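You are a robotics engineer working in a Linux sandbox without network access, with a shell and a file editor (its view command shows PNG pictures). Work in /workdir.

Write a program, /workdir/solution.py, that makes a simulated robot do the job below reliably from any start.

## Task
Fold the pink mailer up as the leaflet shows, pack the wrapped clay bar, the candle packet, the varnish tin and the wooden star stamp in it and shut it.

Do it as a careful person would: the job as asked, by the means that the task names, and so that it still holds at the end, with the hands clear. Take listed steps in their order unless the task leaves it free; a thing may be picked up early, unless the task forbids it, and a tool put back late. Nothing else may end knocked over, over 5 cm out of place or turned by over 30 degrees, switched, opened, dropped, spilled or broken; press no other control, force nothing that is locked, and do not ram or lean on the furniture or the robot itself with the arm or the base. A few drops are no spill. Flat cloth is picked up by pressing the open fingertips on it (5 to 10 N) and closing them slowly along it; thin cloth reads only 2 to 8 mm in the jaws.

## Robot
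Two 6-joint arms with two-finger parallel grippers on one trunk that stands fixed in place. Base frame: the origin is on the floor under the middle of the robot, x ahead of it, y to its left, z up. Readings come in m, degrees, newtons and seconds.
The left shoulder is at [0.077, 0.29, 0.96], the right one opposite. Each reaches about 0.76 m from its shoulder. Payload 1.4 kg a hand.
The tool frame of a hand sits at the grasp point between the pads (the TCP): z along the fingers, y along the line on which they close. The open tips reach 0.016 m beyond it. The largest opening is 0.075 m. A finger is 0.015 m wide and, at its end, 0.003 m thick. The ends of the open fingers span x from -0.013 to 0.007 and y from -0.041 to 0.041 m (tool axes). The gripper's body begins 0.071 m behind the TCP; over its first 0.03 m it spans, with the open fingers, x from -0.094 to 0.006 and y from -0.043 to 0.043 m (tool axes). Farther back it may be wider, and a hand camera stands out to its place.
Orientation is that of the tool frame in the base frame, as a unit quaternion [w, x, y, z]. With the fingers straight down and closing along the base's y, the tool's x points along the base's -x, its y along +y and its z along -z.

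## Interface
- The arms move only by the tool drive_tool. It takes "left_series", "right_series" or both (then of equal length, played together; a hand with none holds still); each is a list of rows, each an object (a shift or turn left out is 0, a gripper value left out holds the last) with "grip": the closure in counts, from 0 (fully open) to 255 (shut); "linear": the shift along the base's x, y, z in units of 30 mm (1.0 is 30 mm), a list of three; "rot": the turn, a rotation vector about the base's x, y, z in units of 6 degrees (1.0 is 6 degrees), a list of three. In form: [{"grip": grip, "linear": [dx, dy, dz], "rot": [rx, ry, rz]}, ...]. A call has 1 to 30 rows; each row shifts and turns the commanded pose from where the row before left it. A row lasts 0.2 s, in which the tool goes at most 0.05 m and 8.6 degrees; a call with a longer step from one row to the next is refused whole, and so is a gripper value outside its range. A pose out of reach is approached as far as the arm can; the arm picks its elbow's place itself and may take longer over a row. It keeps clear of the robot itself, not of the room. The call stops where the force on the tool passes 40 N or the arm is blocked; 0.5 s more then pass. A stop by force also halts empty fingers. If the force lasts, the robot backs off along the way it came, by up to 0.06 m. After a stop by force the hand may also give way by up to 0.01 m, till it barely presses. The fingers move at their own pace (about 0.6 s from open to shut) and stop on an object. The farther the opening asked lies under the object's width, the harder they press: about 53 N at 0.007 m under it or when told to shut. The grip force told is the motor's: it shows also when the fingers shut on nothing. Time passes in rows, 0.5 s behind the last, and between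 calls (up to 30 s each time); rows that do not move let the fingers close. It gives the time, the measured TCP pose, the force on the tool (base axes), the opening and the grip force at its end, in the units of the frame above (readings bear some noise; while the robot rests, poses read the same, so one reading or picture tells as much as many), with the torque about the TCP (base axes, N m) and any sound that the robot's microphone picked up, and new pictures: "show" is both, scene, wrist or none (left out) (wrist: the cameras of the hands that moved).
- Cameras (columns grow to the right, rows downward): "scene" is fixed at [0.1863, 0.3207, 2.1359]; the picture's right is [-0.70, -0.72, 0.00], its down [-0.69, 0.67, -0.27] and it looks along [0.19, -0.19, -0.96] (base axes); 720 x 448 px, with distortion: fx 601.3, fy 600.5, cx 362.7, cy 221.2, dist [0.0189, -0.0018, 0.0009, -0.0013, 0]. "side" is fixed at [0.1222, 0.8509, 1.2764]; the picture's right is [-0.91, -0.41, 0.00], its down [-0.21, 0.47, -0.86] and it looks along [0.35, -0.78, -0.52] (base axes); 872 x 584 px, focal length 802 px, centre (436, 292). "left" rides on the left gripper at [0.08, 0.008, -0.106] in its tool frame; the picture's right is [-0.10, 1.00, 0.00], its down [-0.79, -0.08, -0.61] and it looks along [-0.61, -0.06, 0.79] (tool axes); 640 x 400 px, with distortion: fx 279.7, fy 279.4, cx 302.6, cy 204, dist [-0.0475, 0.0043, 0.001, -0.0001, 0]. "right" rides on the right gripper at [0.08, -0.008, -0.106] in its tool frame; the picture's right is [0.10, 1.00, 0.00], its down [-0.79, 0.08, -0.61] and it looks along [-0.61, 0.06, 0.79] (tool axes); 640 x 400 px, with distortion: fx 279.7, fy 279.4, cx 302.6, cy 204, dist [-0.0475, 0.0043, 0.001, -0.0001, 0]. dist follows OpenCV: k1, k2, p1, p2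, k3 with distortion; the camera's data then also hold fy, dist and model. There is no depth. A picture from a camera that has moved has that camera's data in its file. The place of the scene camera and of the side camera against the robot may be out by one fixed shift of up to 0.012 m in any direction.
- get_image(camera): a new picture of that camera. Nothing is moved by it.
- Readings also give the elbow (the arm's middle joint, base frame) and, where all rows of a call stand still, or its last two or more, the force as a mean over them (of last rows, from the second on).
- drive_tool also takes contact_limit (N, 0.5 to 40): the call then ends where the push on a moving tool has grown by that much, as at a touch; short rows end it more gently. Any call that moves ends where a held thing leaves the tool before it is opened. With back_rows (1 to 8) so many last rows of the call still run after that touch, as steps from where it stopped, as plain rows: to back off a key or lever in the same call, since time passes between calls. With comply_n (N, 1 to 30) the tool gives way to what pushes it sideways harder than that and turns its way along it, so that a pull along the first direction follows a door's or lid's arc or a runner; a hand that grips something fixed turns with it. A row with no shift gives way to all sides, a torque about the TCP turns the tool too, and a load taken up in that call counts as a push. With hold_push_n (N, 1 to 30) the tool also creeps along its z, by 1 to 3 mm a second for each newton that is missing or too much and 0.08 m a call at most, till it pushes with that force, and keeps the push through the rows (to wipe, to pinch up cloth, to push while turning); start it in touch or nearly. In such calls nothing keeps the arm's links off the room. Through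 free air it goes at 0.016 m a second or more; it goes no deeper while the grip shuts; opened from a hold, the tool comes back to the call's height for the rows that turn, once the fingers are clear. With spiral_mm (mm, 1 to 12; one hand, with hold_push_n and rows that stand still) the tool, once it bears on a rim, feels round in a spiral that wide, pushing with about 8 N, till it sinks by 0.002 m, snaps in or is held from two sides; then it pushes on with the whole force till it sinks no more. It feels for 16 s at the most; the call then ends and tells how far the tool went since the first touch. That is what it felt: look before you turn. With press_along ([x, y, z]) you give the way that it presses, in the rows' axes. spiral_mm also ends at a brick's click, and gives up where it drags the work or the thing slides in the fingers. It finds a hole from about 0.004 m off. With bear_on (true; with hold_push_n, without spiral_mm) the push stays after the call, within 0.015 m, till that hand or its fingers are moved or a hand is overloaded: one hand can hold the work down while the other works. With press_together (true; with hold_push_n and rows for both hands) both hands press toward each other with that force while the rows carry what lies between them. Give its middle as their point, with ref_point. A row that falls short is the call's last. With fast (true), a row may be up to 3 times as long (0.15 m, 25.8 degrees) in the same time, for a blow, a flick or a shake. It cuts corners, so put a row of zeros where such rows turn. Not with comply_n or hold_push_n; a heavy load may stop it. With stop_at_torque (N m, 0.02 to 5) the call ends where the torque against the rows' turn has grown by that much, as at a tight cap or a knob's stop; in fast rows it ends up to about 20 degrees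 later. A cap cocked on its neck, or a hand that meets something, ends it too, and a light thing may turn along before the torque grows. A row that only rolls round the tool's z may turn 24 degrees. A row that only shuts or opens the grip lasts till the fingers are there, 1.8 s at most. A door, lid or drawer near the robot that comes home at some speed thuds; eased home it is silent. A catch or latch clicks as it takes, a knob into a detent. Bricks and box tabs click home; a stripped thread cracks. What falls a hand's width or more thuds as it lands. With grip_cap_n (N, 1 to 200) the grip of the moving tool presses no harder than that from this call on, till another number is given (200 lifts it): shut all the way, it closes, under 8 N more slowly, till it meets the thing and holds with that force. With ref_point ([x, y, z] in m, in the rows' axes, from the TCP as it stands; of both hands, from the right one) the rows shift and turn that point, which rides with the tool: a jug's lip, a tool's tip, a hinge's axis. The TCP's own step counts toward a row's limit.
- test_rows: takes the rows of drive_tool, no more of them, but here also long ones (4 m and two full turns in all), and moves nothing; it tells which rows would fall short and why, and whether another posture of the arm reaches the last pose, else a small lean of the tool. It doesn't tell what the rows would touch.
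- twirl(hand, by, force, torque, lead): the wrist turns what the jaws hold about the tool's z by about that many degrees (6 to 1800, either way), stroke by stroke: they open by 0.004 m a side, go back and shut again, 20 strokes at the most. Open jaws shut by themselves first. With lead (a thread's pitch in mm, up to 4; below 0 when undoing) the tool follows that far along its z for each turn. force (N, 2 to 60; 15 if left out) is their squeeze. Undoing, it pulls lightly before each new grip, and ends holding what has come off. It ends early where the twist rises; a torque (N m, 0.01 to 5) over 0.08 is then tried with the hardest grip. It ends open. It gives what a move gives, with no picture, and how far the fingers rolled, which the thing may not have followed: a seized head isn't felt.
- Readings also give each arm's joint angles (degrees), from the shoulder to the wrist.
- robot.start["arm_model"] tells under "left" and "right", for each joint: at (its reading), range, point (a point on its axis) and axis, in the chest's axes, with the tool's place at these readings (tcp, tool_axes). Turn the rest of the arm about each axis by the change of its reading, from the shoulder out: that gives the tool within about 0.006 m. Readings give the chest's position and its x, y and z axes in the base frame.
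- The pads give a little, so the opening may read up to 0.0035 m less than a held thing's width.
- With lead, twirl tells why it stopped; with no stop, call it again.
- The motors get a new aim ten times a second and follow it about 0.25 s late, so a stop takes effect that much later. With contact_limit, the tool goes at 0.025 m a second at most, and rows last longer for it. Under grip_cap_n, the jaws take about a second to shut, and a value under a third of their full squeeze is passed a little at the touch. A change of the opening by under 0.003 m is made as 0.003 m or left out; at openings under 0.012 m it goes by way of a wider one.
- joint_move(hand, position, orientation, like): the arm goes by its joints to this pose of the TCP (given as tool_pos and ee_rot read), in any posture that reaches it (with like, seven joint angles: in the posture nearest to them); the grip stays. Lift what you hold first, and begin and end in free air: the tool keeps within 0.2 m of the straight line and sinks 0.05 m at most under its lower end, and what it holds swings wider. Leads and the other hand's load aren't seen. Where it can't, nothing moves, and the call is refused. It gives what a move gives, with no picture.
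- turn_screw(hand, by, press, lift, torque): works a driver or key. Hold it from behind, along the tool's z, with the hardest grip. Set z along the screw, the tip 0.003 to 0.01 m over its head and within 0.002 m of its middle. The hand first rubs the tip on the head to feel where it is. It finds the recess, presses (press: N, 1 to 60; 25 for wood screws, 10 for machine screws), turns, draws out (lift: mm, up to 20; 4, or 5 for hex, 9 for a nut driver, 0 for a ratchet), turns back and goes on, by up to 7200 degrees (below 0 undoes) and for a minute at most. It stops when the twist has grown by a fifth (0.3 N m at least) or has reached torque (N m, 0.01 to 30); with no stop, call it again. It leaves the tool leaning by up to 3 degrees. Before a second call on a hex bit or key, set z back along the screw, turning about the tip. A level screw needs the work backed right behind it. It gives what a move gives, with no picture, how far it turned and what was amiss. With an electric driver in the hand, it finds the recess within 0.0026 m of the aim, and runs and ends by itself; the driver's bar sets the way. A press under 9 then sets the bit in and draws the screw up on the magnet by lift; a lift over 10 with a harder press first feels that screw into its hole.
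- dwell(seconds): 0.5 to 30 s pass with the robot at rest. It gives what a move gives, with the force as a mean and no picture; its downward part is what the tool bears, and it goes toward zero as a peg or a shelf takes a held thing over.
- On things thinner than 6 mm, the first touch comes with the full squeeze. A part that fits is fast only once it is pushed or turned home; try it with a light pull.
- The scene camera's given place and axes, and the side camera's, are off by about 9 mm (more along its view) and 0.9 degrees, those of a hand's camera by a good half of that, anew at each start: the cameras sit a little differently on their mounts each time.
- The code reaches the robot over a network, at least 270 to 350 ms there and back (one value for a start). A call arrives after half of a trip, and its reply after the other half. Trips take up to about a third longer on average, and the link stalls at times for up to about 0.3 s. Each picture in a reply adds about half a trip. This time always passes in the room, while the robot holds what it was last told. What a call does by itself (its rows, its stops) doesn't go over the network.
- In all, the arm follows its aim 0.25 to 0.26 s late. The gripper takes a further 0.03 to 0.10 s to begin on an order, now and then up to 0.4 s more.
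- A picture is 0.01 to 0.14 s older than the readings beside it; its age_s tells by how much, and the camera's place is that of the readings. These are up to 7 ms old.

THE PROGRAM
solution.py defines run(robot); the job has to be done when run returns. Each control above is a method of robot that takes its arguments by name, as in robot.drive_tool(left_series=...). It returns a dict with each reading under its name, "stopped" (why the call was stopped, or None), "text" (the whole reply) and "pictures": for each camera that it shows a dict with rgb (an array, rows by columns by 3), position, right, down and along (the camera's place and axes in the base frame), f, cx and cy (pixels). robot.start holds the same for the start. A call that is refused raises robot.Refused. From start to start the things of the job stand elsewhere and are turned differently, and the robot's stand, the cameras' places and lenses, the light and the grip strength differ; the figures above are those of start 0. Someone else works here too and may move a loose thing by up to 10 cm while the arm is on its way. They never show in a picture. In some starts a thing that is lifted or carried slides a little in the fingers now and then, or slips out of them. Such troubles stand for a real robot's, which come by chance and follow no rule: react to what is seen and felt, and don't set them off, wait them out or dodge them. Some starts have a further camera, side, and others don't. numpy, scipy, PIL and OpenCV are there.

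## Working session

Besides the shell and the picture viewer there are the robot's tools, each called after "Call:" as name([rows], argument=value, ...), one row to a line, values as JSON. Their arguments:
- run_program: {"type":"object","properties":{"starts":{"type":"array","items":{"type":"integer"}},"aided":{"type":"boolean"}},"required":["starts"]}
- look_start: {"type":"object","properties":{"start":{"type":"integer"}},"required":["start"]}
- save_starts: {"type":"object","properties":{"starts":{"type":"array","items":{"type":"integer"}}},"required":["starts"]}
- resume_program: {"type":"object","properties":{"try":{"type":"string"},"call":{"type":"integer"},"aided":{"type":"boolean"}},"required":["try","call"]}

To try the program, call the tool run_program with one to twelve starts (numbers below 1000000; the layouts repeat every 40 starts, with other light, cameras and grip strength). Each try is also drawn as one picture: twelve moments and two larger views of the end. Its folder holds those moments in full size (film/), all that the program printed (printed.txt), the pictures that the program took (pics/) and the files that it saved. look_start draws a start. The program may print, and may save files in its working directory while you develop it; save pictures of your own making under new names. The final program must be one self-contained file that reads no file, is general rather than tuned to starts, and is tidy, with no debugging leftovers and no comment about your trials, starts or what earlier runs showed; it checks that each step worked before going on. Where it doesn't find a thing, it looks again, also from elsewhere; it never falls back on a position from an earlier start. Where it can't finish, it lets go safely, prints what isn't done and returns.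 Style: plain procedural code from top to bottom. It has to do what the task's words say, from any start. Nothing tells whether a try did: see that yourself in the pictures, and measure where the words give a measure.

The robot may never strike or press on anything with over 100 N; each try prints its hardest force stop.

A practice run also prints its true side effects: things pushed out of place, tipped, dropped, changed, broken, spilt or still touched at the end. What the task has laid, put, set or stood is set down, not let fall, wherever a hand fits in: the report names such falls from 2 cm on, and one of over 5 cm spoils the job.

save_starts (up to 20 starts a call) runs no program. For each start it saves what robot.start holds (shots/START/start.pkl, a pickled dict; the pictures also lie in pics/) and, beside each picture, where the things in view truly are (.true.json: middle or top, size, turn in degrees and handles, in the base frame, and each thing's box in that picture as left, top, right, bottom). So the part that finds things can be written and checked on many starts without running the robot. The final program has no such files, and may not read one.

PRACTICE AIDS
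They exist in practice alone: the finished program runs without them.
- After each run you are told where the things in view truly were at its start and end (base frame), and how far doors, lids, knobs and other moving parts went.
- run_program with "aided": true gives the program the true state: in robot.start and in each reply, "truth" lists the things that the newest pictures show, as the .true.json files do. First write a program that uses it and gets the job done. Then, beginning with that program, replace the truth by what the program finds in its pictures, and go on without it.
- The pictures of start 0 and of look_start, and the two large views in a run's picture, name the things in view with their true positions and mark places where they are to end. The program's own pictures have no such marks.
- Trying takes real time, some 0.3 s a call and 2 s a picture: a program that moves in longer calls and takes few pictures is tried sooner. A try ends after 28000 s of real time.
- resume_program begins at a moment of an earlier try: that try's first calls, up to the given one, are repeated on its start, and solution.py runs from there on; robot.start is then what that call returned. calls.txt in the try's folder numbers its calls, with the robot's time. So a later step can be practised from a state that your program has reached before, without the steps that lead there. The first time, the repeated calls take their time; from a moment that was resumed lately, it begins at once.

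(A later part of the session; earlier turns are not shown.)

View /workdir/tmp/a.png

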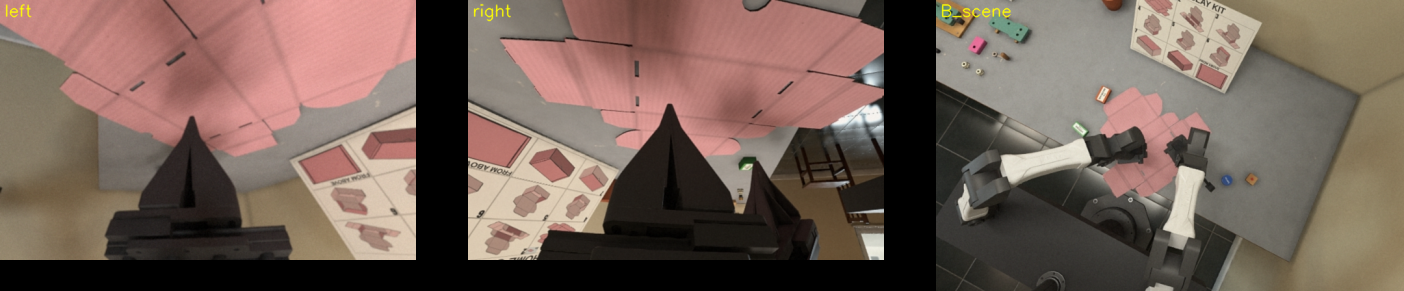

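```bash
cd /workdir; ls; ls src dev; wc -l src/* dev/*.py
```

```text
ckpt
dev
pics
runs
shots
solution.py
src
start0
tmp
dev:
__pycache__
build.py
e1.py
e2.py
e3.py
hooks.py
lib.py
mosaic.py
off.py
sol.py
t1.py
t10.py
t11.py
t2.py
t3.py
t4.py
t5.py
t6.py
t7.py
t8.py
t9.py
vis.py

src:
a_core.py
a_shape.py
b_see.py
c_survey.py
d_fold.py
  319 src/a_core.py
   29 src/a_shape.py
  228 src/b_see.py
   72 src/c_survey.py
   43 src/d_fold.py
    6 dev/build.py
   13 dev/e1.py
   12 dev/e2.py
   27 dev/e3.py
   75 dev/hooks.py
  139 dev/lib.py
   14 dev/mosaic.py
   11 dev/off.py
  691 dev/sol.py
   13 dev/t1.py
    5 dev/t10.py
   24 dev/t11.py
    9 dev/t2.py
   36 dev/t3.py
   23 dev/t4.py
   11 dev/t5.py
   22 dev/t6.py
    8 dev/t7.py
    9 dev/t8.py
   14 dev/t9.py
   74 dev/vis.py
 1927 total
```

```bash
cd /workdir; cat src/a_core.py src/a_shape.py
```

```text
"""Fold the pink mailer, pack the four things in it and shut it.

Lengths are in millimetres and angles in degrees throughout. The mailer's own frame has its
origin on the table under the middle of its floor, x to its right wall and y to its lid.
"""
import cv2
import numpy as np

HANDS = ("left", "right")
TABLE = 740.0
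CARD = 3.0
UP = np.array([0.0, 0.0, 1.0])
S = {}


class GiveUp(Exception):
    """The job cannot go on; the text says what is not done."""


# ---------------------------------------------------------------- rotations

def turn(vector):
    return cv2.Rodrigues(np.radians(np.asarray(vector, float)))[0]


def turn_of(matrix):
    return np.degrees(cv2.Rodrigues(np.ascontiguousarray(matrix))[0].ravel())


def about_z(angle):
    return turn([0, 0, angle])


def wrap(angle):
    return (angle + 180) % 360 - 180


def unit(v):
    return np.asarray(v, float) / np.linalg.norm(v)


def square_up(matrix):
    u, _, v = np.linalg.svd(matrix)
    return u @ v


def from_quaternion(q):
    sine = np.linalg.norm(q[1:])
    return turn(np.array(q[1:]) / max(sine, 1e-9) * 2 * np.degrees(np.arctan2(sine, q[0])))


def to_quaternion(matrix):
    v = np.radians(turn_of(matrix))
    angle = max(np.linalg.norm(v), 1e-9)
    return [float(np.cos(angle / 2))] + [float(x) for x in v / angle * np.sin(angle / 2)]


def attitude(heading, pitch=0.0, roll=0.0):
    """Fingers down, heels to the heading; pitch swings the tips there, roll swings them to its left."""
    return about_z(heading) @ turn([roll, 0, 0]) @ turn([0, -pitch, 0]) @ np.diag([-1.0, 1.0, -1.0])


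# ---------------------------------------------------------------- the arms

JOINTS = [0, 1, 3, 4, 5, 6]
STIFFNESS = np.array([80.0, 80.0, 80.0, 10.0, 10.0, 10.0])       # N m per radian
DEAD_BAND = np.array([0.25, 1.3, 0.9, 0.9, 0.75, 0.55])          # lag that friction causes
SAG = np.array([0.0, 0.07, 0.1, 0.6, 0.6, 0.0])                  # degrees per N m of weight
LINK_MASS = np.array([1.47, 0.98, 0.47, 0.4, 0.6])
TIP = np.array([0.0, 0.0, 16.0])
OPEN = 75.0
# Calibration: joint offsets, turn and shift of the base, turn and shift of the hand's camera.
CAL_SPREAD = np.array([1.2, 1.2, 0.8, 2.8, 1.2, 4.0, 0.5, 0.8, 1.0, 7, 5, 2, 0.35, 0.35, 0.35, 5, 5, 5])


def read_joints(hand):
    """The joint angles, refined with the finer reading of the tool's pose."""
    reply = S["reply"]
    place = np.array(reply[hand + "_tool_pos"]) * 1000
    q = np.array(reply[hand + "_joint angles"])[JOINTS]
    finer = solve(S[hand], place, from_quaternion(reply[hand + "_ee_rot"]), q)[0]
    return q + np.clip(finer - q, -0.05, 0.05)


def set_up_arms(robot):
    S.clear()
    S.update(robot=robot, reply=robot.start)
    chest = np.array(robot.start["chest position"]) * 1000
    for hand in HANDS:
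        model = robot.start["arm_model"][hand]
        axis = np.array(model["axis"])[JOINTS]
        S[hand] = arm = dict(
            at=np.array(model["at"])[JOINTS], limits=np.array(model["range"])[JOINTS],
            point=np.array(model["point"])[JOINTS] * 1000 + chest,
            axis=axis / np.linalg.norm(axis, axis=1)[:, None],
            tcp=np.array(model["tcp"]) * 1000 + chest, axes=square_up(np.array(model["tool_axes"]).T),
            cal=np.zeros(18), dead=DEAD_BAND.copy(), bias=np.zeros(6), drag=np.zeros(6),
            push=np.zeros(3), width=OPEN, lags=[])
        arm["q"] = read_joints(hand)
        arm["sent"] = chain(arm, arm["q"])[:2]
        lens = robot.start["pictures"][hand]
        place, axes = arm["sent"]
        arm["mount"] = (axes.T @ (np.array(lens["position"]) * 1000 - place),
                        axes.T @ square_up(np.c_[lens["right"], lens["down"], lens["along"]]))


def chain(arm, q):
    """Place and axes of the TCP by the arm's model, and a point on each joint with its axis."""
    axes, shift = np.eye(3), np.zeros(3)
    points, lines = np.empty((6, 3)), np.empty((6, 3))
    for i in range(6):
        points[i], lines[i] = axes @ arm["point"][i] + shift, axes @ arm["axis"][i]
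        axes = axes @ turn(arm["axis"][i] * (q[i] - arm["at"][i]))
        shift = points[i] - axes @ arm["point"][i]
    return axes @ arm["tcp"] + shift, axes @ arm["axes"], points, lines


def solve(arm, place, axes, q):
    """Joint angles near q that put the model's TCP there, and by how much they miss."""
    q = np.array(q, float)
    for _ in range(40):
        p, a, points, lines = chain(arm, q)
        miss = np.r_[place - p, np.radians(turn_of(axes @ a.T)) * 200]
        if np.linalg.norm(miss) < 0.01:
            break
        jacobian = np.vstack([np.cross(lines, p - points).T, lines.T * 200])
        step = jacobian.T @ np.linalg.solve(jacobian @ jacobian.T + 4 * np.eye(6), miss)
        q += np.degrees(step * min(1, 0.3 / np.abs(step).max()))
    return q, np.linalg.norm(miss)


def sag(arm, q):
    _, axes, p, lines = chain(arm, q)
    centres = np.array([(p[1] + p[2]) / 2, (p[2] + p[3]) / 2, (p[3] + p[4]) / 2, p[4], p[5] + 20 * axes[:, 2]])
    torque = np.zeros(6)
    for j in range(1, 5):
        lever = LINK_MASS[j - 1:] @ (centres[j - 1:] - p[j]) / 1000
        torque[j] = 9.81 * (lever[0] * lines[j, 1] - lever[1] * lines[j, 0])
    return SAG * torque


BASE_PIVOT = np.array([430.0, 0.0, TABLE])


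def true_pose(arm, q, cal=None):
    """Where the fingertips truly are at these readings, and the tool's axes."""
    cal = arm["cal"] if cal is None else cal
    place, axes = chain(arm, q + cal[:6] + sag(arm, q))[:2]
    base = turn(cal[6:9])
    return base @ (place + axes @ TIP - BASE_PIVOT) + BASE_PIVOT + cal[9:12], base @ axes


def camera_pose(arm, q, cal=None):
    cal = arm["cal"] if cal is None else cal
    tip, axes = true_pose(arm, q, cal)
    return tip + axes @ (arm["mount"][0] + cal[15:18] - TIP), axes @ turn(cal[12:15]) @ arm["mount"][1]


def joints_for(arm, tip, axes, near=None):
    """The readings at which the fingertips are truly there, and the room left to the joints' ends."""
    cal = arm["cal"]
    base = turn(cal[6:9])
    axes = base.T @ axes
    place = base.T @ (tip - BASE_PIVOT - cal[9:12]) + BASE_PIVOT - axes @ TIP
    if near is None:
        wrist = place - axes @ [44.0, 0.0, 166.0] - arm["point"][0]
        bearing = np.degrees(np.arctan2(wrist[1], wrist[0]))
        heel = np.degrees(np.arctan2(-axes[1, 0], -axes[0, 0]))
        near = np.array([bearing * arm["axis"][0, 2], 45.0, 95.0, 30.0, 90.0, 0.0])
        near[5] = -wrap(heel - bearing) * arm["axis"][0, 2]
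    q, miss = solve(arm, place, axes, near)
    q = q - cal[:6] - sag(arm, q - cal[:6])
    room = np.minimum(q - arm["limits"][:, 0], arm["limits"][:, 1] - q)
    room[2] -= 12
    return q, room.min() if miss < 0.1 else -90.0


def tip_now(hand):
    return true_pose(S[hand], read_joints(hand))


def tip_meant(hand):
    return true_pose(S[hand], S[hand]["q"])


# ---------------------------------------------------------------- moving

def to(tip=None, axes=None, width=None, push=(0, 0, 0), free=False):
    """A waypoint: place of the fingertips, tool axes, opening, and the force that the tips are to exert.

    A free waypoint is approached by the joints rather than along a line."""
    return dict(tip=tip, axes=axes, width=width, push=np.array(push, float), free=free)


def yield_of(arm, q, push):
    """How far the joints give under a force at the fingertips."""
    place, axes, points, lines = chain(arm, q)
    return np.degrees(np.cross(lines, place + axes @ TIP - points) @ push / 1000 / STIFFNESS)


def plan_leg(arm, start, goal, count):
    """The rows of one leg: joint angles, force and opening for each."""
    q, push, width = start
    tip, axes = true_pose(arm, q)
    end_tip = tip if goal["tip"] is None else np.asarray(goal["tip"], float)
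    end_axes = axes if goal["axes"] is None else goal["axes"]
    width = width if goal["width"] is None else goal["width"]
    swing = turn_of(end_axes @ axes.T)
    end_q, room = joints_for(arm, end_tip, end_axes, None if goal["free"] else q)
    rows = []
    for k in np.arange(1, count + 1) / count:
        if goal["free"]:
            now = q + (end_q - q) * k
        else:
            now, left = joints_for(arm, tip + (end_tip - tip) * k, turn(swing * k) @ axes, rows[-1][0] if rows else q)
            room = min(room, left)
        rows.append((now, push + (goal["push"] - push) * k, width))
    if room < 0:
        raise GiveUp("a pose that the job needs is out of reach")
    return rows


def leg_length(arm, start, goal, step, swing):
    poses = [true_pose(arm, start[0])] + [true_pose(arm, row[0]) for row in plan_leg(arm, start, goal, 3)]
    far = max(np.linalg.norm(b[0] - a[0]) for a, b in zip(poses, poses[1:])) * 3
    wide = max(np.linalg.norm(turn_of(b[1] @ a[1].T)) for a, b in zip(poses, poses[1:])) * 3
    firm = np.linalg.norm(goal["push"] - start[1]) / 4
    return int(np.ceil(max(far / step, wide / swing, firm, 1) - 1e-6))


def move(left=None, right=None, step=30.0, swing=7.0, rest=0, show=None):
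    """Take one or both hands through their waypoints together; step and swing are the pace of a row."""
    ways = {hand: way if isinstance(way, list) else [way]
            for hand, way in zip(HANDS, (left, right)) if way is not None}
    plans = {hand: [(S[hand]["q"], S[hand]["push"], S[hand]["width"])] for hand in ways}
    for leg in range(max(map(len, ways.values()))):
        goals = {hand: way[leg] if leg < len(way) else to(push=way[-1]["push"]) for hand, way in ways.items()}
        count = max(leg_length(S[hand], plans[hand][-1], goals[hand], step, swing) for hand in ways)
        for hand in ways:
            plans[hand] += plan_leg(S[hand], plans[hand][-1], goals[hand], count)
    aims = {hand: [aim_for(S[hand], *row) for row in plan[1:] + plan[-1:] * rest] for hand, plan in plans.items()}
    return send(aims, show)


def aim_for(arm, q, push, width):
    """The pose to command so that the soft joints come to q against friction and the force."""
    arm["drag"] = np.clip(arm["drag"] + (q - arm["q"]) / 0.15, -1, 1)
    arm.update(q=q, push=push, width=width)
    aim = q + arm["drag"] * arm["dead"] + arm["bias"] + yield_of(arm, q, push)
    arm["aim"] = np.clip(aim, arm["limits"][:, 0] + 0.5, arm["limits"][:, 1] - 0.5)
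    return chain(arm, arm["aim"])[:2] + (width,)


def send(aims, show=None):
    series = {hand: [] for hand in aims}
    for poses in zip(*aims.values()):
        steps = [(place - S[hand]["sent"][0], turn_of(axes @ S[hand]["sent"][1].T))
                 for hand, (place, axes, _) in zip(aims, poses)]
        parts = int(max(max(np.linalg.norm(d) / 49.5, np.linalg.norm(r) / 8.5) for d, r in steps)) + 1
        for hand, (place, axes, width), (d, r) in zip(aims, poses, steps):
            series[hand] += [dict(linear=(d / parts / 30).tolist(), rot=(r / parts / 6).tolist(),
                                  grip=int(round(255 * (1 - width / OPEN))))] * parts
            S[hand]["sent"] = (place, axes)
    total = len(next(iter(series.values())))
    for first in range(0, total, 30):
        extra = dict(show=show) if show and first + 30 >= total else {}
        reply = call("drive_tool", **{hand + "_series": rows[first:first + 30] for hand, rows in series.items()}, **extra)
        if reply["stopped"] or "out of reach" in reply["text"]:
            for hand in aims:
                take_stock(hand)
            return False
    return True


def call(name, **arguments):
    reply = getattr(S["robot"], name)(**arguments)
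    if "clock" in reply:
        S["reply"] = reply
    return reply


def take_stock(hand):
    """After a move that was cut short, go on from where the arm is."""
    arm = S[hand]
    arm.update(q=read_joints(hand), push=np.zeros(3), drag=np.zeros(6))
    arm["sent"] = chain(arm, arm["q"])[:2]


def anchor(hand):
    """Set the commanded pose outright, in free air, so that the rows count from a known place."""
    arm = S[hand]
    place, axes = chain(arm, arm["q"])[:2]
    like = np.insert(arm["q"], 2, 0.0).tolist()
    call("joint_move", hand=hand, position=(place / 1000).tolist(), orientation=to_quaternion(axes), like=like)
    arm.update(sent=(place, axes), aim=arm["q"].copy(), drag=np.zeros(6))


def learn_friction(hand):
    """Refit each joint's lag from the moves that ended in free air."""
    arm = S[hand]
    arm["lags"].append((arm["drag"].copy(), arm["aim"] - read_joints(hand)))
    drag, lag = (np.array(x) for x in zip(*arm["lags"][-24:]))
    for j in range(6):
        sure = np.abs(drag[:, j]) > 0.99
        rows = np.vstack([np.c_[drag[sure, j], np.ones(sure.sum())], np.eye(2)])
        arm["dead"][j], arm["bias"][j] = np.linalg.lstsq(rows, np.r_[lag[sure, j], DEAD_BAND[j], 0], rcond=None)[0]


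def give_of(arm, q):
    """How far the fingertips give way for each newton, as a matrix."""
    place, axes, points, lines = chain(arm, q)
    levers = np.cross(lines, place + axes @ TIP - points)
    return levers.T @ (levers / STIFFNESS[:, None]) / 1000


def force_short(hand):
    """The further force that would bring the fingertips to where they are meant to be."""
    arm = S[hand]
    return np.linalg.solve(give_of(arm, arm["q"]) + 1.5 * np.eye(3), tip_meant(hand)[0] - tip_now(hand)[0])


# ---------------------------------------------------------------- the room that an arm takes up

def beads(start, end, first, last, count):
    """A row of balls, each as place and radius."""
    return np.linspace([*start, first], [*end, last], count)


# In the tool's axes, from the fingertips: the gripper with its camera, and one finger at the middle.
GRIPPER = np.vstack([beads((-44, 0, -182), (-44, 0, -120), 32, 32, 3), beads((-5, 0, -150), (80, 0, -126), 9, 18, 4)]
                    + [beads((x, -30, -102), (x, 30, -102), 17, 17, 3) for x in (-80, -44, -8)])
FINGER = np.vstack([beads((0, 2, -5), (-4, 10, -72), 5, 12, 6), beads((-22, 4, -30), (-84, 9, -76), 6, 11, 5)])


def balls(arm, q, width, cal=None):
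    """The arm as balls: upper arm, forearm, wrist, gripper and fingers."""
    place, axes, p, lines = chain(arm, q)
    forearm = unit(p[3] - p[2])
    bend = p[2] + 72 * turn(-42 * lines[2]) @ forearm
    out = np.sign(lines[4] @ (p[4] - p[5])) * lines[4]
    hand = np.vstack([GRIPPER, FINGER + [0, width / 2, 0, 0], FINGER * [1, -1, 1, 1] - [0, width / 2, 0, 0]])
    hand[:, :3] = place + (hand[:, :3] + TIP) @ axes.T
    return np.vstack([beads(p[1], p[2], 42, 42, 6), beads(bend, p[3], 40, 34, 7),
                      beads(p[3], p[4] - 40 * out, 34, 34, 3), beads(p[4] + 10 * out, p[4] + 28 * out, 36, 36, 2), hand])


def gap_between(a, b):
    return np.linalg.norm(a[:, None, :3] - b[None, :, :3], axis=2) - a[:, None, 3] - b[None, :, 3]
```

```bash
cd /workdir; cat src/b_see.py src/c_survey.py src/d_fold.py
```

```text
# ---------------------------------------------------------------- cameras

def view_of(name, picture):
    """A picture with its lens, and the best known place and axes of its camera."""
    view = dict(name=name, rgb=picture["rgb"].astype(np.float32), lens=np.array(picture.get("dist", [0.0] * 5)),
                focus=np.array([picture["f"], picture.get("fy", picture["f"])]),
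                centre=np.array([picture["cx"], picture["cy"]]))
    if name in HANDS:
        view["q"] = read_joints(name)
        view["pose"] = camera_pose(S[name], view["q"])
    else:
        view["pose"] = S.get(name + " pose") or (
            np.array(picture["position"]) * 1000, square_up(np.c_[picture["right"], picture["down"], picture["along"]]))
    smooth = cv2.GaussianBlur(view["rgb"], (0, 0), 0.7)
    view["pink"], view["grey"] = smooth[..., 0] - smooth[..., 1], smooth.mean(2)
    return view


def look(name):
    return view_of(name, call("get_image", camera=name)["pictures"][name])


def project(view, points, pose=None):
    place, axes = pose or view["pose"]
    c = (np.asarray(points, float) - place) @ axes
    depth = np.maximum(c[..., 2], 1.0)
    x, y = c[..., 0] / depth, c[..., 1] / depth
    k1, k2, p1, p2 = view["lens"][:4]
    r = np.minimum(x * x + y * y, 4.0)
    k = 1 + k1 * r + k2 * r * r
    return np.stack([x * k + 2 * p1 * x * y + p2 * (r + 2 * x * x),
                     y * k + p1 * (r + 2 * y * y) + 2 * p2 * x * y], -1) * view["focus"] + view["centre"]


def sample(image, pixels, outside=0.0):
    pixels = np.asarray(pixels, np.float32)
    return cv2.remap(image, pixels[..., 0], pixels[..., 1], cv2.INTER_LINEAR, borderValue=(outside,) * 3)


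def fit(errors, x, rounds=3, soft=1.0, plain=0):
    """Least squares that ignores outliers, except among the last `plain` errors; gives x and its covariance."""
    x = np.array(x, float)
    for _ in range(rounds):
        now = errors(x)
        slopes = np.array([errors(x + 0.01 * e) - now for e in np.eye(len(x))]).T / 0.01
        step = np.zeros(len(x))
        for widen in (4, 2, 1, 1):
            weight = 1 / np.sqrt(1 + ((now + slopes @ step) / soft / widen) ** 2)
            weight[len(now) - plain:] = 1
            weighted = slopes * weight[:, None]
            normal = weighted.T @ weighted + 1e-9 * np.eye(len(x))
            step = -np.linalg.solve(normal, weighted.T @ (now * weight))
        x += step
    return x, np.linalg.inv(normal)


# ---------------------------------------------------------------- the flat blank

HALF_OUTLINE = np.array([
    (0, -104.5), (7, -107.5), (10.5, -115.2), (91, -115.2), (92, -113.3), (117.8, -111.4), (143.3, -97.5),
    (143.3, -63), (139.5, -58.7), (153.5, -57.9), (153.5, -54.3), (217, -50.8), (217, -41), (219.7, -38.5),
    (219.7, -20.5), (217, -18), (217, 18), (219.7, 20.5), (219.7, 38.5), (217, 41), (217, 50.8), (153.5, 54.3),
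    (153.5, 57.9), (139.5, 58.7), (143.3, 63), (143.3, 97.5), (117.8, 111.4), (92, 113.3), (86, 117),
    (98.7, 122.6), (109.5, 131.2), (117.5, 140.2), (124.3, 149.3), (133, 164), (133, 200.7), (84, 217.5),
    (83, 224), (78.5, 226), (78.5, 254), (76.5, 262.5), (72, 269.8), (65, 275.2), (56, 277.4), (0, 277.4)])
OUTLINE = np.vstack([HALF_OUTLINE, (HALF_OUTLINE * [-1, 1])[-2:0:-1]])


def along_edges(corners, gap=4.0):
    """Points along the longer sides of an anticlockwise polygon, and the outward normal at each."""
    points, normals = [], []
    for a, b in zip(corners, np.roll(corners, -1, 0)):
        length = np.linalg.norm(b - a)
        if length >= 7:
            count, way = max(1, int((length - 3) / gap)), (b - a) / length
            points += [a + way * (1.5 + (i + 0.5) * (length - 3) / count) for i in range(count)]
            normals += [(way[1], -way[0])] * count
    return np.array(points), np.array(normals)


def placed(box, points):
    """From the mailer's frame to the robot's; box is its x, y and turn."""
    return np.asarray(points, float) @ about_z(box[2]).T + [box[0], box[1], TABLE]


def blank_edges(box):
    points, normals = along_edges(OUTLINE)
    rim = np.c_[points, np.full(len(points), CARD)]
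    outward = np.c_[normals, np.zeros(len(points))]
    return placed(box, rim), outward @ about_z(box[2]).T, np.cross(outward, UP) @ about_z(box[2]).T


def find_edges(view, edges, pose, reach):
    """For each point of an outline, the nearest step from pink to not pink across it."""
    points, outward, along = edges
    pixels = project(view, points, pose)
    way = project(view, points + along, pose) - pixels
    across = np.c_[way[:, 1], -way[:, 0]] / (np.linalg.norm(way, axis=1)[:, None] + 1e-9)
    across *= np.sign((across * (project(view, points + outward, pose) - pixels)).sum(1))[:, None]
    offsets = np.arange(-reach - 4, reach + 4.01, 0.5)
    line = pixels[:, None] + offsets[None, :, None] * across[:, None]
    pink, grey = sample(view["pink"], line), sample(view["grey"], line)
    drop = pink[:, 6:-10] - pink[:, 10:-6]
    clean = (pink[:, 2:-14] > 20) & (pink[:, 14:-2] < 0.55 * pink[:, 2:-14]) & (grey[:, 16:] > 0.42 * grey[:, :-16])
    offsets = offsets[8:-8]
    score = np.where(clean, drop, 0) * (1 - 0.3 * np.abs(offsets) / reach)
    best, rows = np.clip(score.argmax(1), 1, len(offsets) - 2), np.arange(len(points))
    a, b, c = drop[rows, best - 1], drop[rows, best], drop[rows, best + 1]
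    found = pixels + (offsets[best] + 0.5 * np.clip(0.5 * (a - c) / np.minimum(a - 2 * b + c, -1e-3), -1, 1))[:, None] * across
    ahead = (points - pose[0]) @ pose[1]
    good = (score[rows, best] > 7) & (np.hypot(ahead[:, 0], ahead[:, 1]) < 1.6 * ahead[:, 2])
    good &= ((found > 4) & (found < np.array(view["pink"].shape[::-1]) - 5)).all(1)
    return good, found[good], across[good]


def fit_camera(view, box, reaches, spread):
    """Turn and shift a camera till the blank's outline fits its picture; gives the pose and the edges met."""
    edges, (place, axes), x = blank_edges(box), view["pose"], np.zeros(6)
    for reach in reaches:
        good, found, across = find_edges(view, edges, (place + x[3:], turn(x[:3]) @ axes), reach)
        if good.sum() < 30:
            return None

        def errors(x):
            missed = project(view, edges[0][good], (place + x[3:], turn(x[:3]) @ axes)) - found
            return np.r_[(missed * across).sum(1), x / spread * reach / 2]
        x = fit(errors, x, 1, max(0.4, reach / 6), 6)[0]
    close = np.abs(errors(x)[:-6]) < 1
    if close.sum() < max(60, 0.7 * len(close)):
        return None
    return (place + x[3:], turn(x[:3]) @ axes), (np.nonzero(good)[0][close], found[close], across[close])


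def from_above(view, image, gap, height, outside=0.0):
    """The table as a map: rows run along x and columns along y."""
    xs, ys = np.arange(-50, 1000, gap), np.arange(-800, 800, gap)
    grid = np.stack(np.meshgrid(xs, ys, [TABLE + height], indexing="ij"), -1)[:, :, 0]
    return sample(image, project(view, grid), outside), xs, ys


def pinkness(view):
    """1 on the mailer's colour, -1 on the table and its like, 0 on what may hide either."""
    red, green, blue = np.moveaxis(cv2.GaussianBlur(view["rgb"], (0, 0), 1.0) + 1, 2, 0)
    pink = (red > 1.22 * green) & (red > 70) & (blue > 0.8 * green) & (blue < 0.95 * red)
    return np.where(pink, 1.0, np.where((red > 75) & (red < 1.17 * green) & (red < 215), -1.0, 0.0)).astype(np.float32)


def search_blank(view, gap=6.0):
    """The best match of the flat blank anywhere on the table: its pose, and the share of it that is seen."""
    chart, xs, ys = from_above(view, pinkness(view), gap, CARD)
    half = int(300 / gap)
    chart = cv2.copyMakeBorder(chart, half, half, half, half, cv2.BORDER_CONSTANT)
    best = (-1.0, None)
    for angle in range(-180, 180, 5):
        shape = np.zeros((2 * half + 1, 2 * half + 1), np.float32)
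        corners = (OUTLINE @ about_z(angle)[:2, :2].T / gap + half)[:, ::-1]
        cv2.fillPoly(shape, [np.round(corners * 8).astype(np.int32)], 1.0, shift=3)
        match = cv2.matchTemplate(chart, shape, cv2.TM_CCORR) / shape.sum()
        i, j = np.unravel_index(match.argmax(), match.shape)
        best = max(best, (match[i, j], (xs[i], ys[j], angle)))
    return np.array(best[1], float), best[0]


def fit_blank(views, box, reaches=(12, 8, 5, 3, 2)):
    """Shift and turn the flat blank till its outline fits the pictures; None where it does not."""
    rim = blank_edges((0, 0, 0))[0] - [0, 0, TABLE]
    for reach in reaches:
        met = [(view, *find_edges(view, blank_edges(box), view["pose"], reach)) for view in views]
        if sum(good.sum() for _, good, _, _ in met) < 40:
            return None

        def errors(x):
            return np.concatenate([((project(view, placed(x, rim[good])) - found) * across).sum(1)
                                   for view, good, found, across in met])
        box = fit(errors, box, 1, max(0.5, reach / 6))[0]
    return box if (np.abs(errors(box)) < 2).mean() > 0.6 else None


# ---------------------------------------------------------------- calibration

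FINGER_CORNERS = np.array([[6.3, -39.0, 15.8], [6.3, 39.0, 15.8]])


def find_fingertip(grey, guess):
    """The peak of the dark finger near a pixel."""
    left, top = int(guess[0]) - 40, int(guess[1]) - 45
    patch = cv2.resize(grey[top:top + 95, left:left + 80], None, fx=4, fy=4)
    dark, light = np.percentile(patch, 6), np.percentile(patch, 65)
    count, labels, stats, _ = cv2.connectedComponentsWithStats((patch < (dark + light) / 2).astype(np.uint8))
    if count < 2 or light < 1.5 * dark:
        return None
    finger = 1 + np.argmax(stats[1:, cv2.CC_STAT_AREA])
    peak = stats[finger, cv2.CC_STAT_TOP]
    columns = np.nonzero(labels[peak + 4:peak + 12] == finger)[1]
    if peak < 2 or not 3 < len(columns) / 32 < 12:
        return None
    return np.array([left + (columns.mean() + 0.5) / 4 - 0.5, top + (peak + 1) / 4 - 0.5])


def mounted(arm, cal):
    return arm["mount"][0] + cal[15:18], turn(cal[12:15]) @ arm["mount"][1]


def find_fingertips(hand, views):
    """The open fingertips' pixels; the brightest of several pictures has a clean background."""
    grey = np.max([view["grey"] for view in views], 0)
    tips = [find_fingertip(grey, guess) for guess in project(views[0], FINGER_CORNERS, S[hand]["mount"])]
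    return None if tips[0] is None or tips[1] is None else np.array(tips)


def calibrate(sightings, fingertips, box):
    """Fit both arms' errors and the blank's pose to the edges that the hands' cameras met."""
    rim = blank_edges((0, 0, 0))[0] - [0, 0, TABLE]

    def errors(x):
        parts, cals = [], dict(zip(HANDS, (x[:18], x[18:36])))
        for view, (index, found, across) in sightings:
            pose = camera_pose(S[view["name"]], view["q"], cals[view["name"]])
            missed = ((project(view, placed(x[36:], rim[index]), pose) - found) * across).sum(1)
            parts.append(missed * np.sqrt(12 / len(index)))
        for hand, (view, pixels) in fingertips.items():
            parts.append((project(view, FINGER_CORNERS, mounted(S[hand], cals[hand])) - pixels).ravel() / 0.4)
        return np.concatenate(parts + [x[:18] / CAL_SPREAD, x[18:36] / CAL_SPREAD])
    x = fit(errors, np.r_[S["left"]["cal"], S["right"]["cal"], box], 3, 2.0, 36 + 4 * len(fingertips))[0]
    S["left"]["cal"], S["right"]["cal"] = x[:18], x[18:36]
    return x[36:]


# ---------------------------------------------------------------- getting to know the room

SIDE = {"left": 1, "right": -1}
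# For the left hand: heading off the arm's own, pitch, roll, and the camera's distance from what it looks at.
SURVEY = [(95, -22, -12, 300), (55, 8, 10, 240), (15, 28, -20, 210), (-10, 15, 22, 200),
          (-30, 40, 0, 200), (-65, 20, 20, 210), (-100, -15, 12, 260)]


def bearing(v):
    return np.degrees(np.arctan2(v[1], v[0]))


def aside(hand):
    return to(np.array([260.0, 470.0 * SIDE[hand], 980.0]), attitude(-10 * SIDE[hand], 15), free=True)


def stand_aside(*hands):
    move(**{hand: [to(np.r_[tip_meant(hand)[0][:2], max(tip_meant(hand)[0][2], 900)]), aside(hand)] for hand in hands},
         step=45, swing=8)


def viewpoint(hand, target, heading, pitch, roll, distance):
    """A waypoint from which the hand's camera sees the target, or None."""
    arm = S[hand]
    axes = attitude(bearing(target - arm["point"][0]) + heading * SIDE[hand], pitch, roll * SIDE[hand])
    tip = target - distance * axes @ arm["mount"][1][:, 2] - axes @ (arm["mount"][0] - TIP)
    tip[2] = max(tip[2], TABLE + 55)
    tip[0] += max(0, 260 - (tip + axes @ (arm["mount"][0] - TIP))[0])
    for inward in (0, 40, 80):
        nearer = tip + inward * unit(np.r_[arm["point"][0][:2] - tip[:2], 0])
        if joints_for(arm, nearer, axes)[1] > 6:
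            return to(nearer, axes, OPEN, free=True)
    return None


def glance(hand, way, **pace):
    """Move a hand and take its camera's picture there."""
    move(**{hand: way}, rest=2, show="wrist", **pace)
    learn_friction(hand)
    return view_of(hand, S["reply"]["pictures"][hand]) if hand in S["reply"]["pictures"] else look(hand)


def survey(box):
    """Look at the flat blank from many sides with each hand, to learn its pose and the arms' errors."""
    sightings, fingertips = [], {}
    for hand in HANDS:
        views = []
        for stance in SURVEY:
            way = viewpoint(hand, placed(box, [0, 40, 0]), *stance)
            if way is None:
                continue
            views.append(glance(hand, way, step=45, swing=8))
            known = sum(view["name"] == hand for view, _ in sightings)
            spread = np.array([2, 2, 2, 6, 6, 6]) if known > 1 else np.array([5, 5, 5, 20, 20, 20])
            seen = fit_camera(views[-1], box, (30, 20, 12, 6, 3, 3), spread)
            if seen is None and not known:
                guess = search_blank(views[-1])[0]
                seen = fit_camera(views[-1], guess, (30, 20, 12, 6, 3, 3), spread)
                box = guess if seen else box
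            if seen:
                sightings.append((views[-1], seen[1]))
                box = calibrate(sightings, fingertips, box)
        pixels = find_fingertips(hand, views)
        if pixels is not None:
            fingertips[hand] = (views[0], pixels)
            box = calibrate(sightings, fingertips, box)
        S[hand]["views"] = views
        print(hand, len(views), sum(view["name"] == hand for view, _ in sightings), pixels is not None, box, S[hand]["cal"])
        stand_aside(hand)
    return box


# ---------------------------------------------------------------- handling the card

CORNER = np.array([6.0, 0.0, 0.0])      # the corner of the shut fingertips that leads when they are pitched


def other(hand):
    return HANDS[1 - HANDS.index(hand)]


def at(x, y, z):
    return placed(S["box"], [x, y, z])


def along(x, y, z):
    return about_z(S["box"][2]) @ np.array([x, y, z], float)


def touch(point, axes, push=(0, 0, 0), part=CORNER, width=0.0, free=False):
    """A waypoint that brings a given part of the fingertips to a point."""
    return to(np.asarray(point, float) - axes @ part, axes, width, push, free)


def slide_blank(goal):
    """Press on the blank with both hands and carry it toward a pose, by one stroke."""
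    box = S["box"]
    swing = np.clip(wrap(goal[2] - box[2]), -50, 50)
    share = swing / wrap(goal[2] - box[2]) if abs(swing) == 50 else 1.0
    end = np.r_[box[:2] + (goal[:2] - box[:2]) * share, box[2] + swing]
    ways, lifts = {}, {}
    for hand in HANDS:
        spot = about_z(-box[2] - swing / 2) @ [0, 88 * SIDE[hand], 0] + [0, 0, CARD]
        axes = attitude(-62 * SIDE[hand], 25)
        path = [placed(box + (end - box) * k, spot) for k in np.linspace(0, 1, 6)]
        drag = [2.2 * unit(b - a + 1e-6) - 6 * UP for a, b in zip(path, path[1:])]
        lifts[hand] = touch(path[0] + 50 * UP, axes, free=True)
        ways[hand] = ([touch(path[0] + 6 * UP, axes), touch(path[0], axes, -6 * UP), touch(path[0], axes, drag[0])]
                      + [touch(p, axes, f) for p, f in zip(path[1:], drag)]
                      + [touch(path[-1], axes, -3 * UP), touch(path[-1] + 8 * UP, axes), touch(path[-1] + 70 * UP, axes)])
    move(**lifts, step=45, swing=8)
    move(**ways, step=14, rest=2, show="wrist")
    S["box"] = end
```

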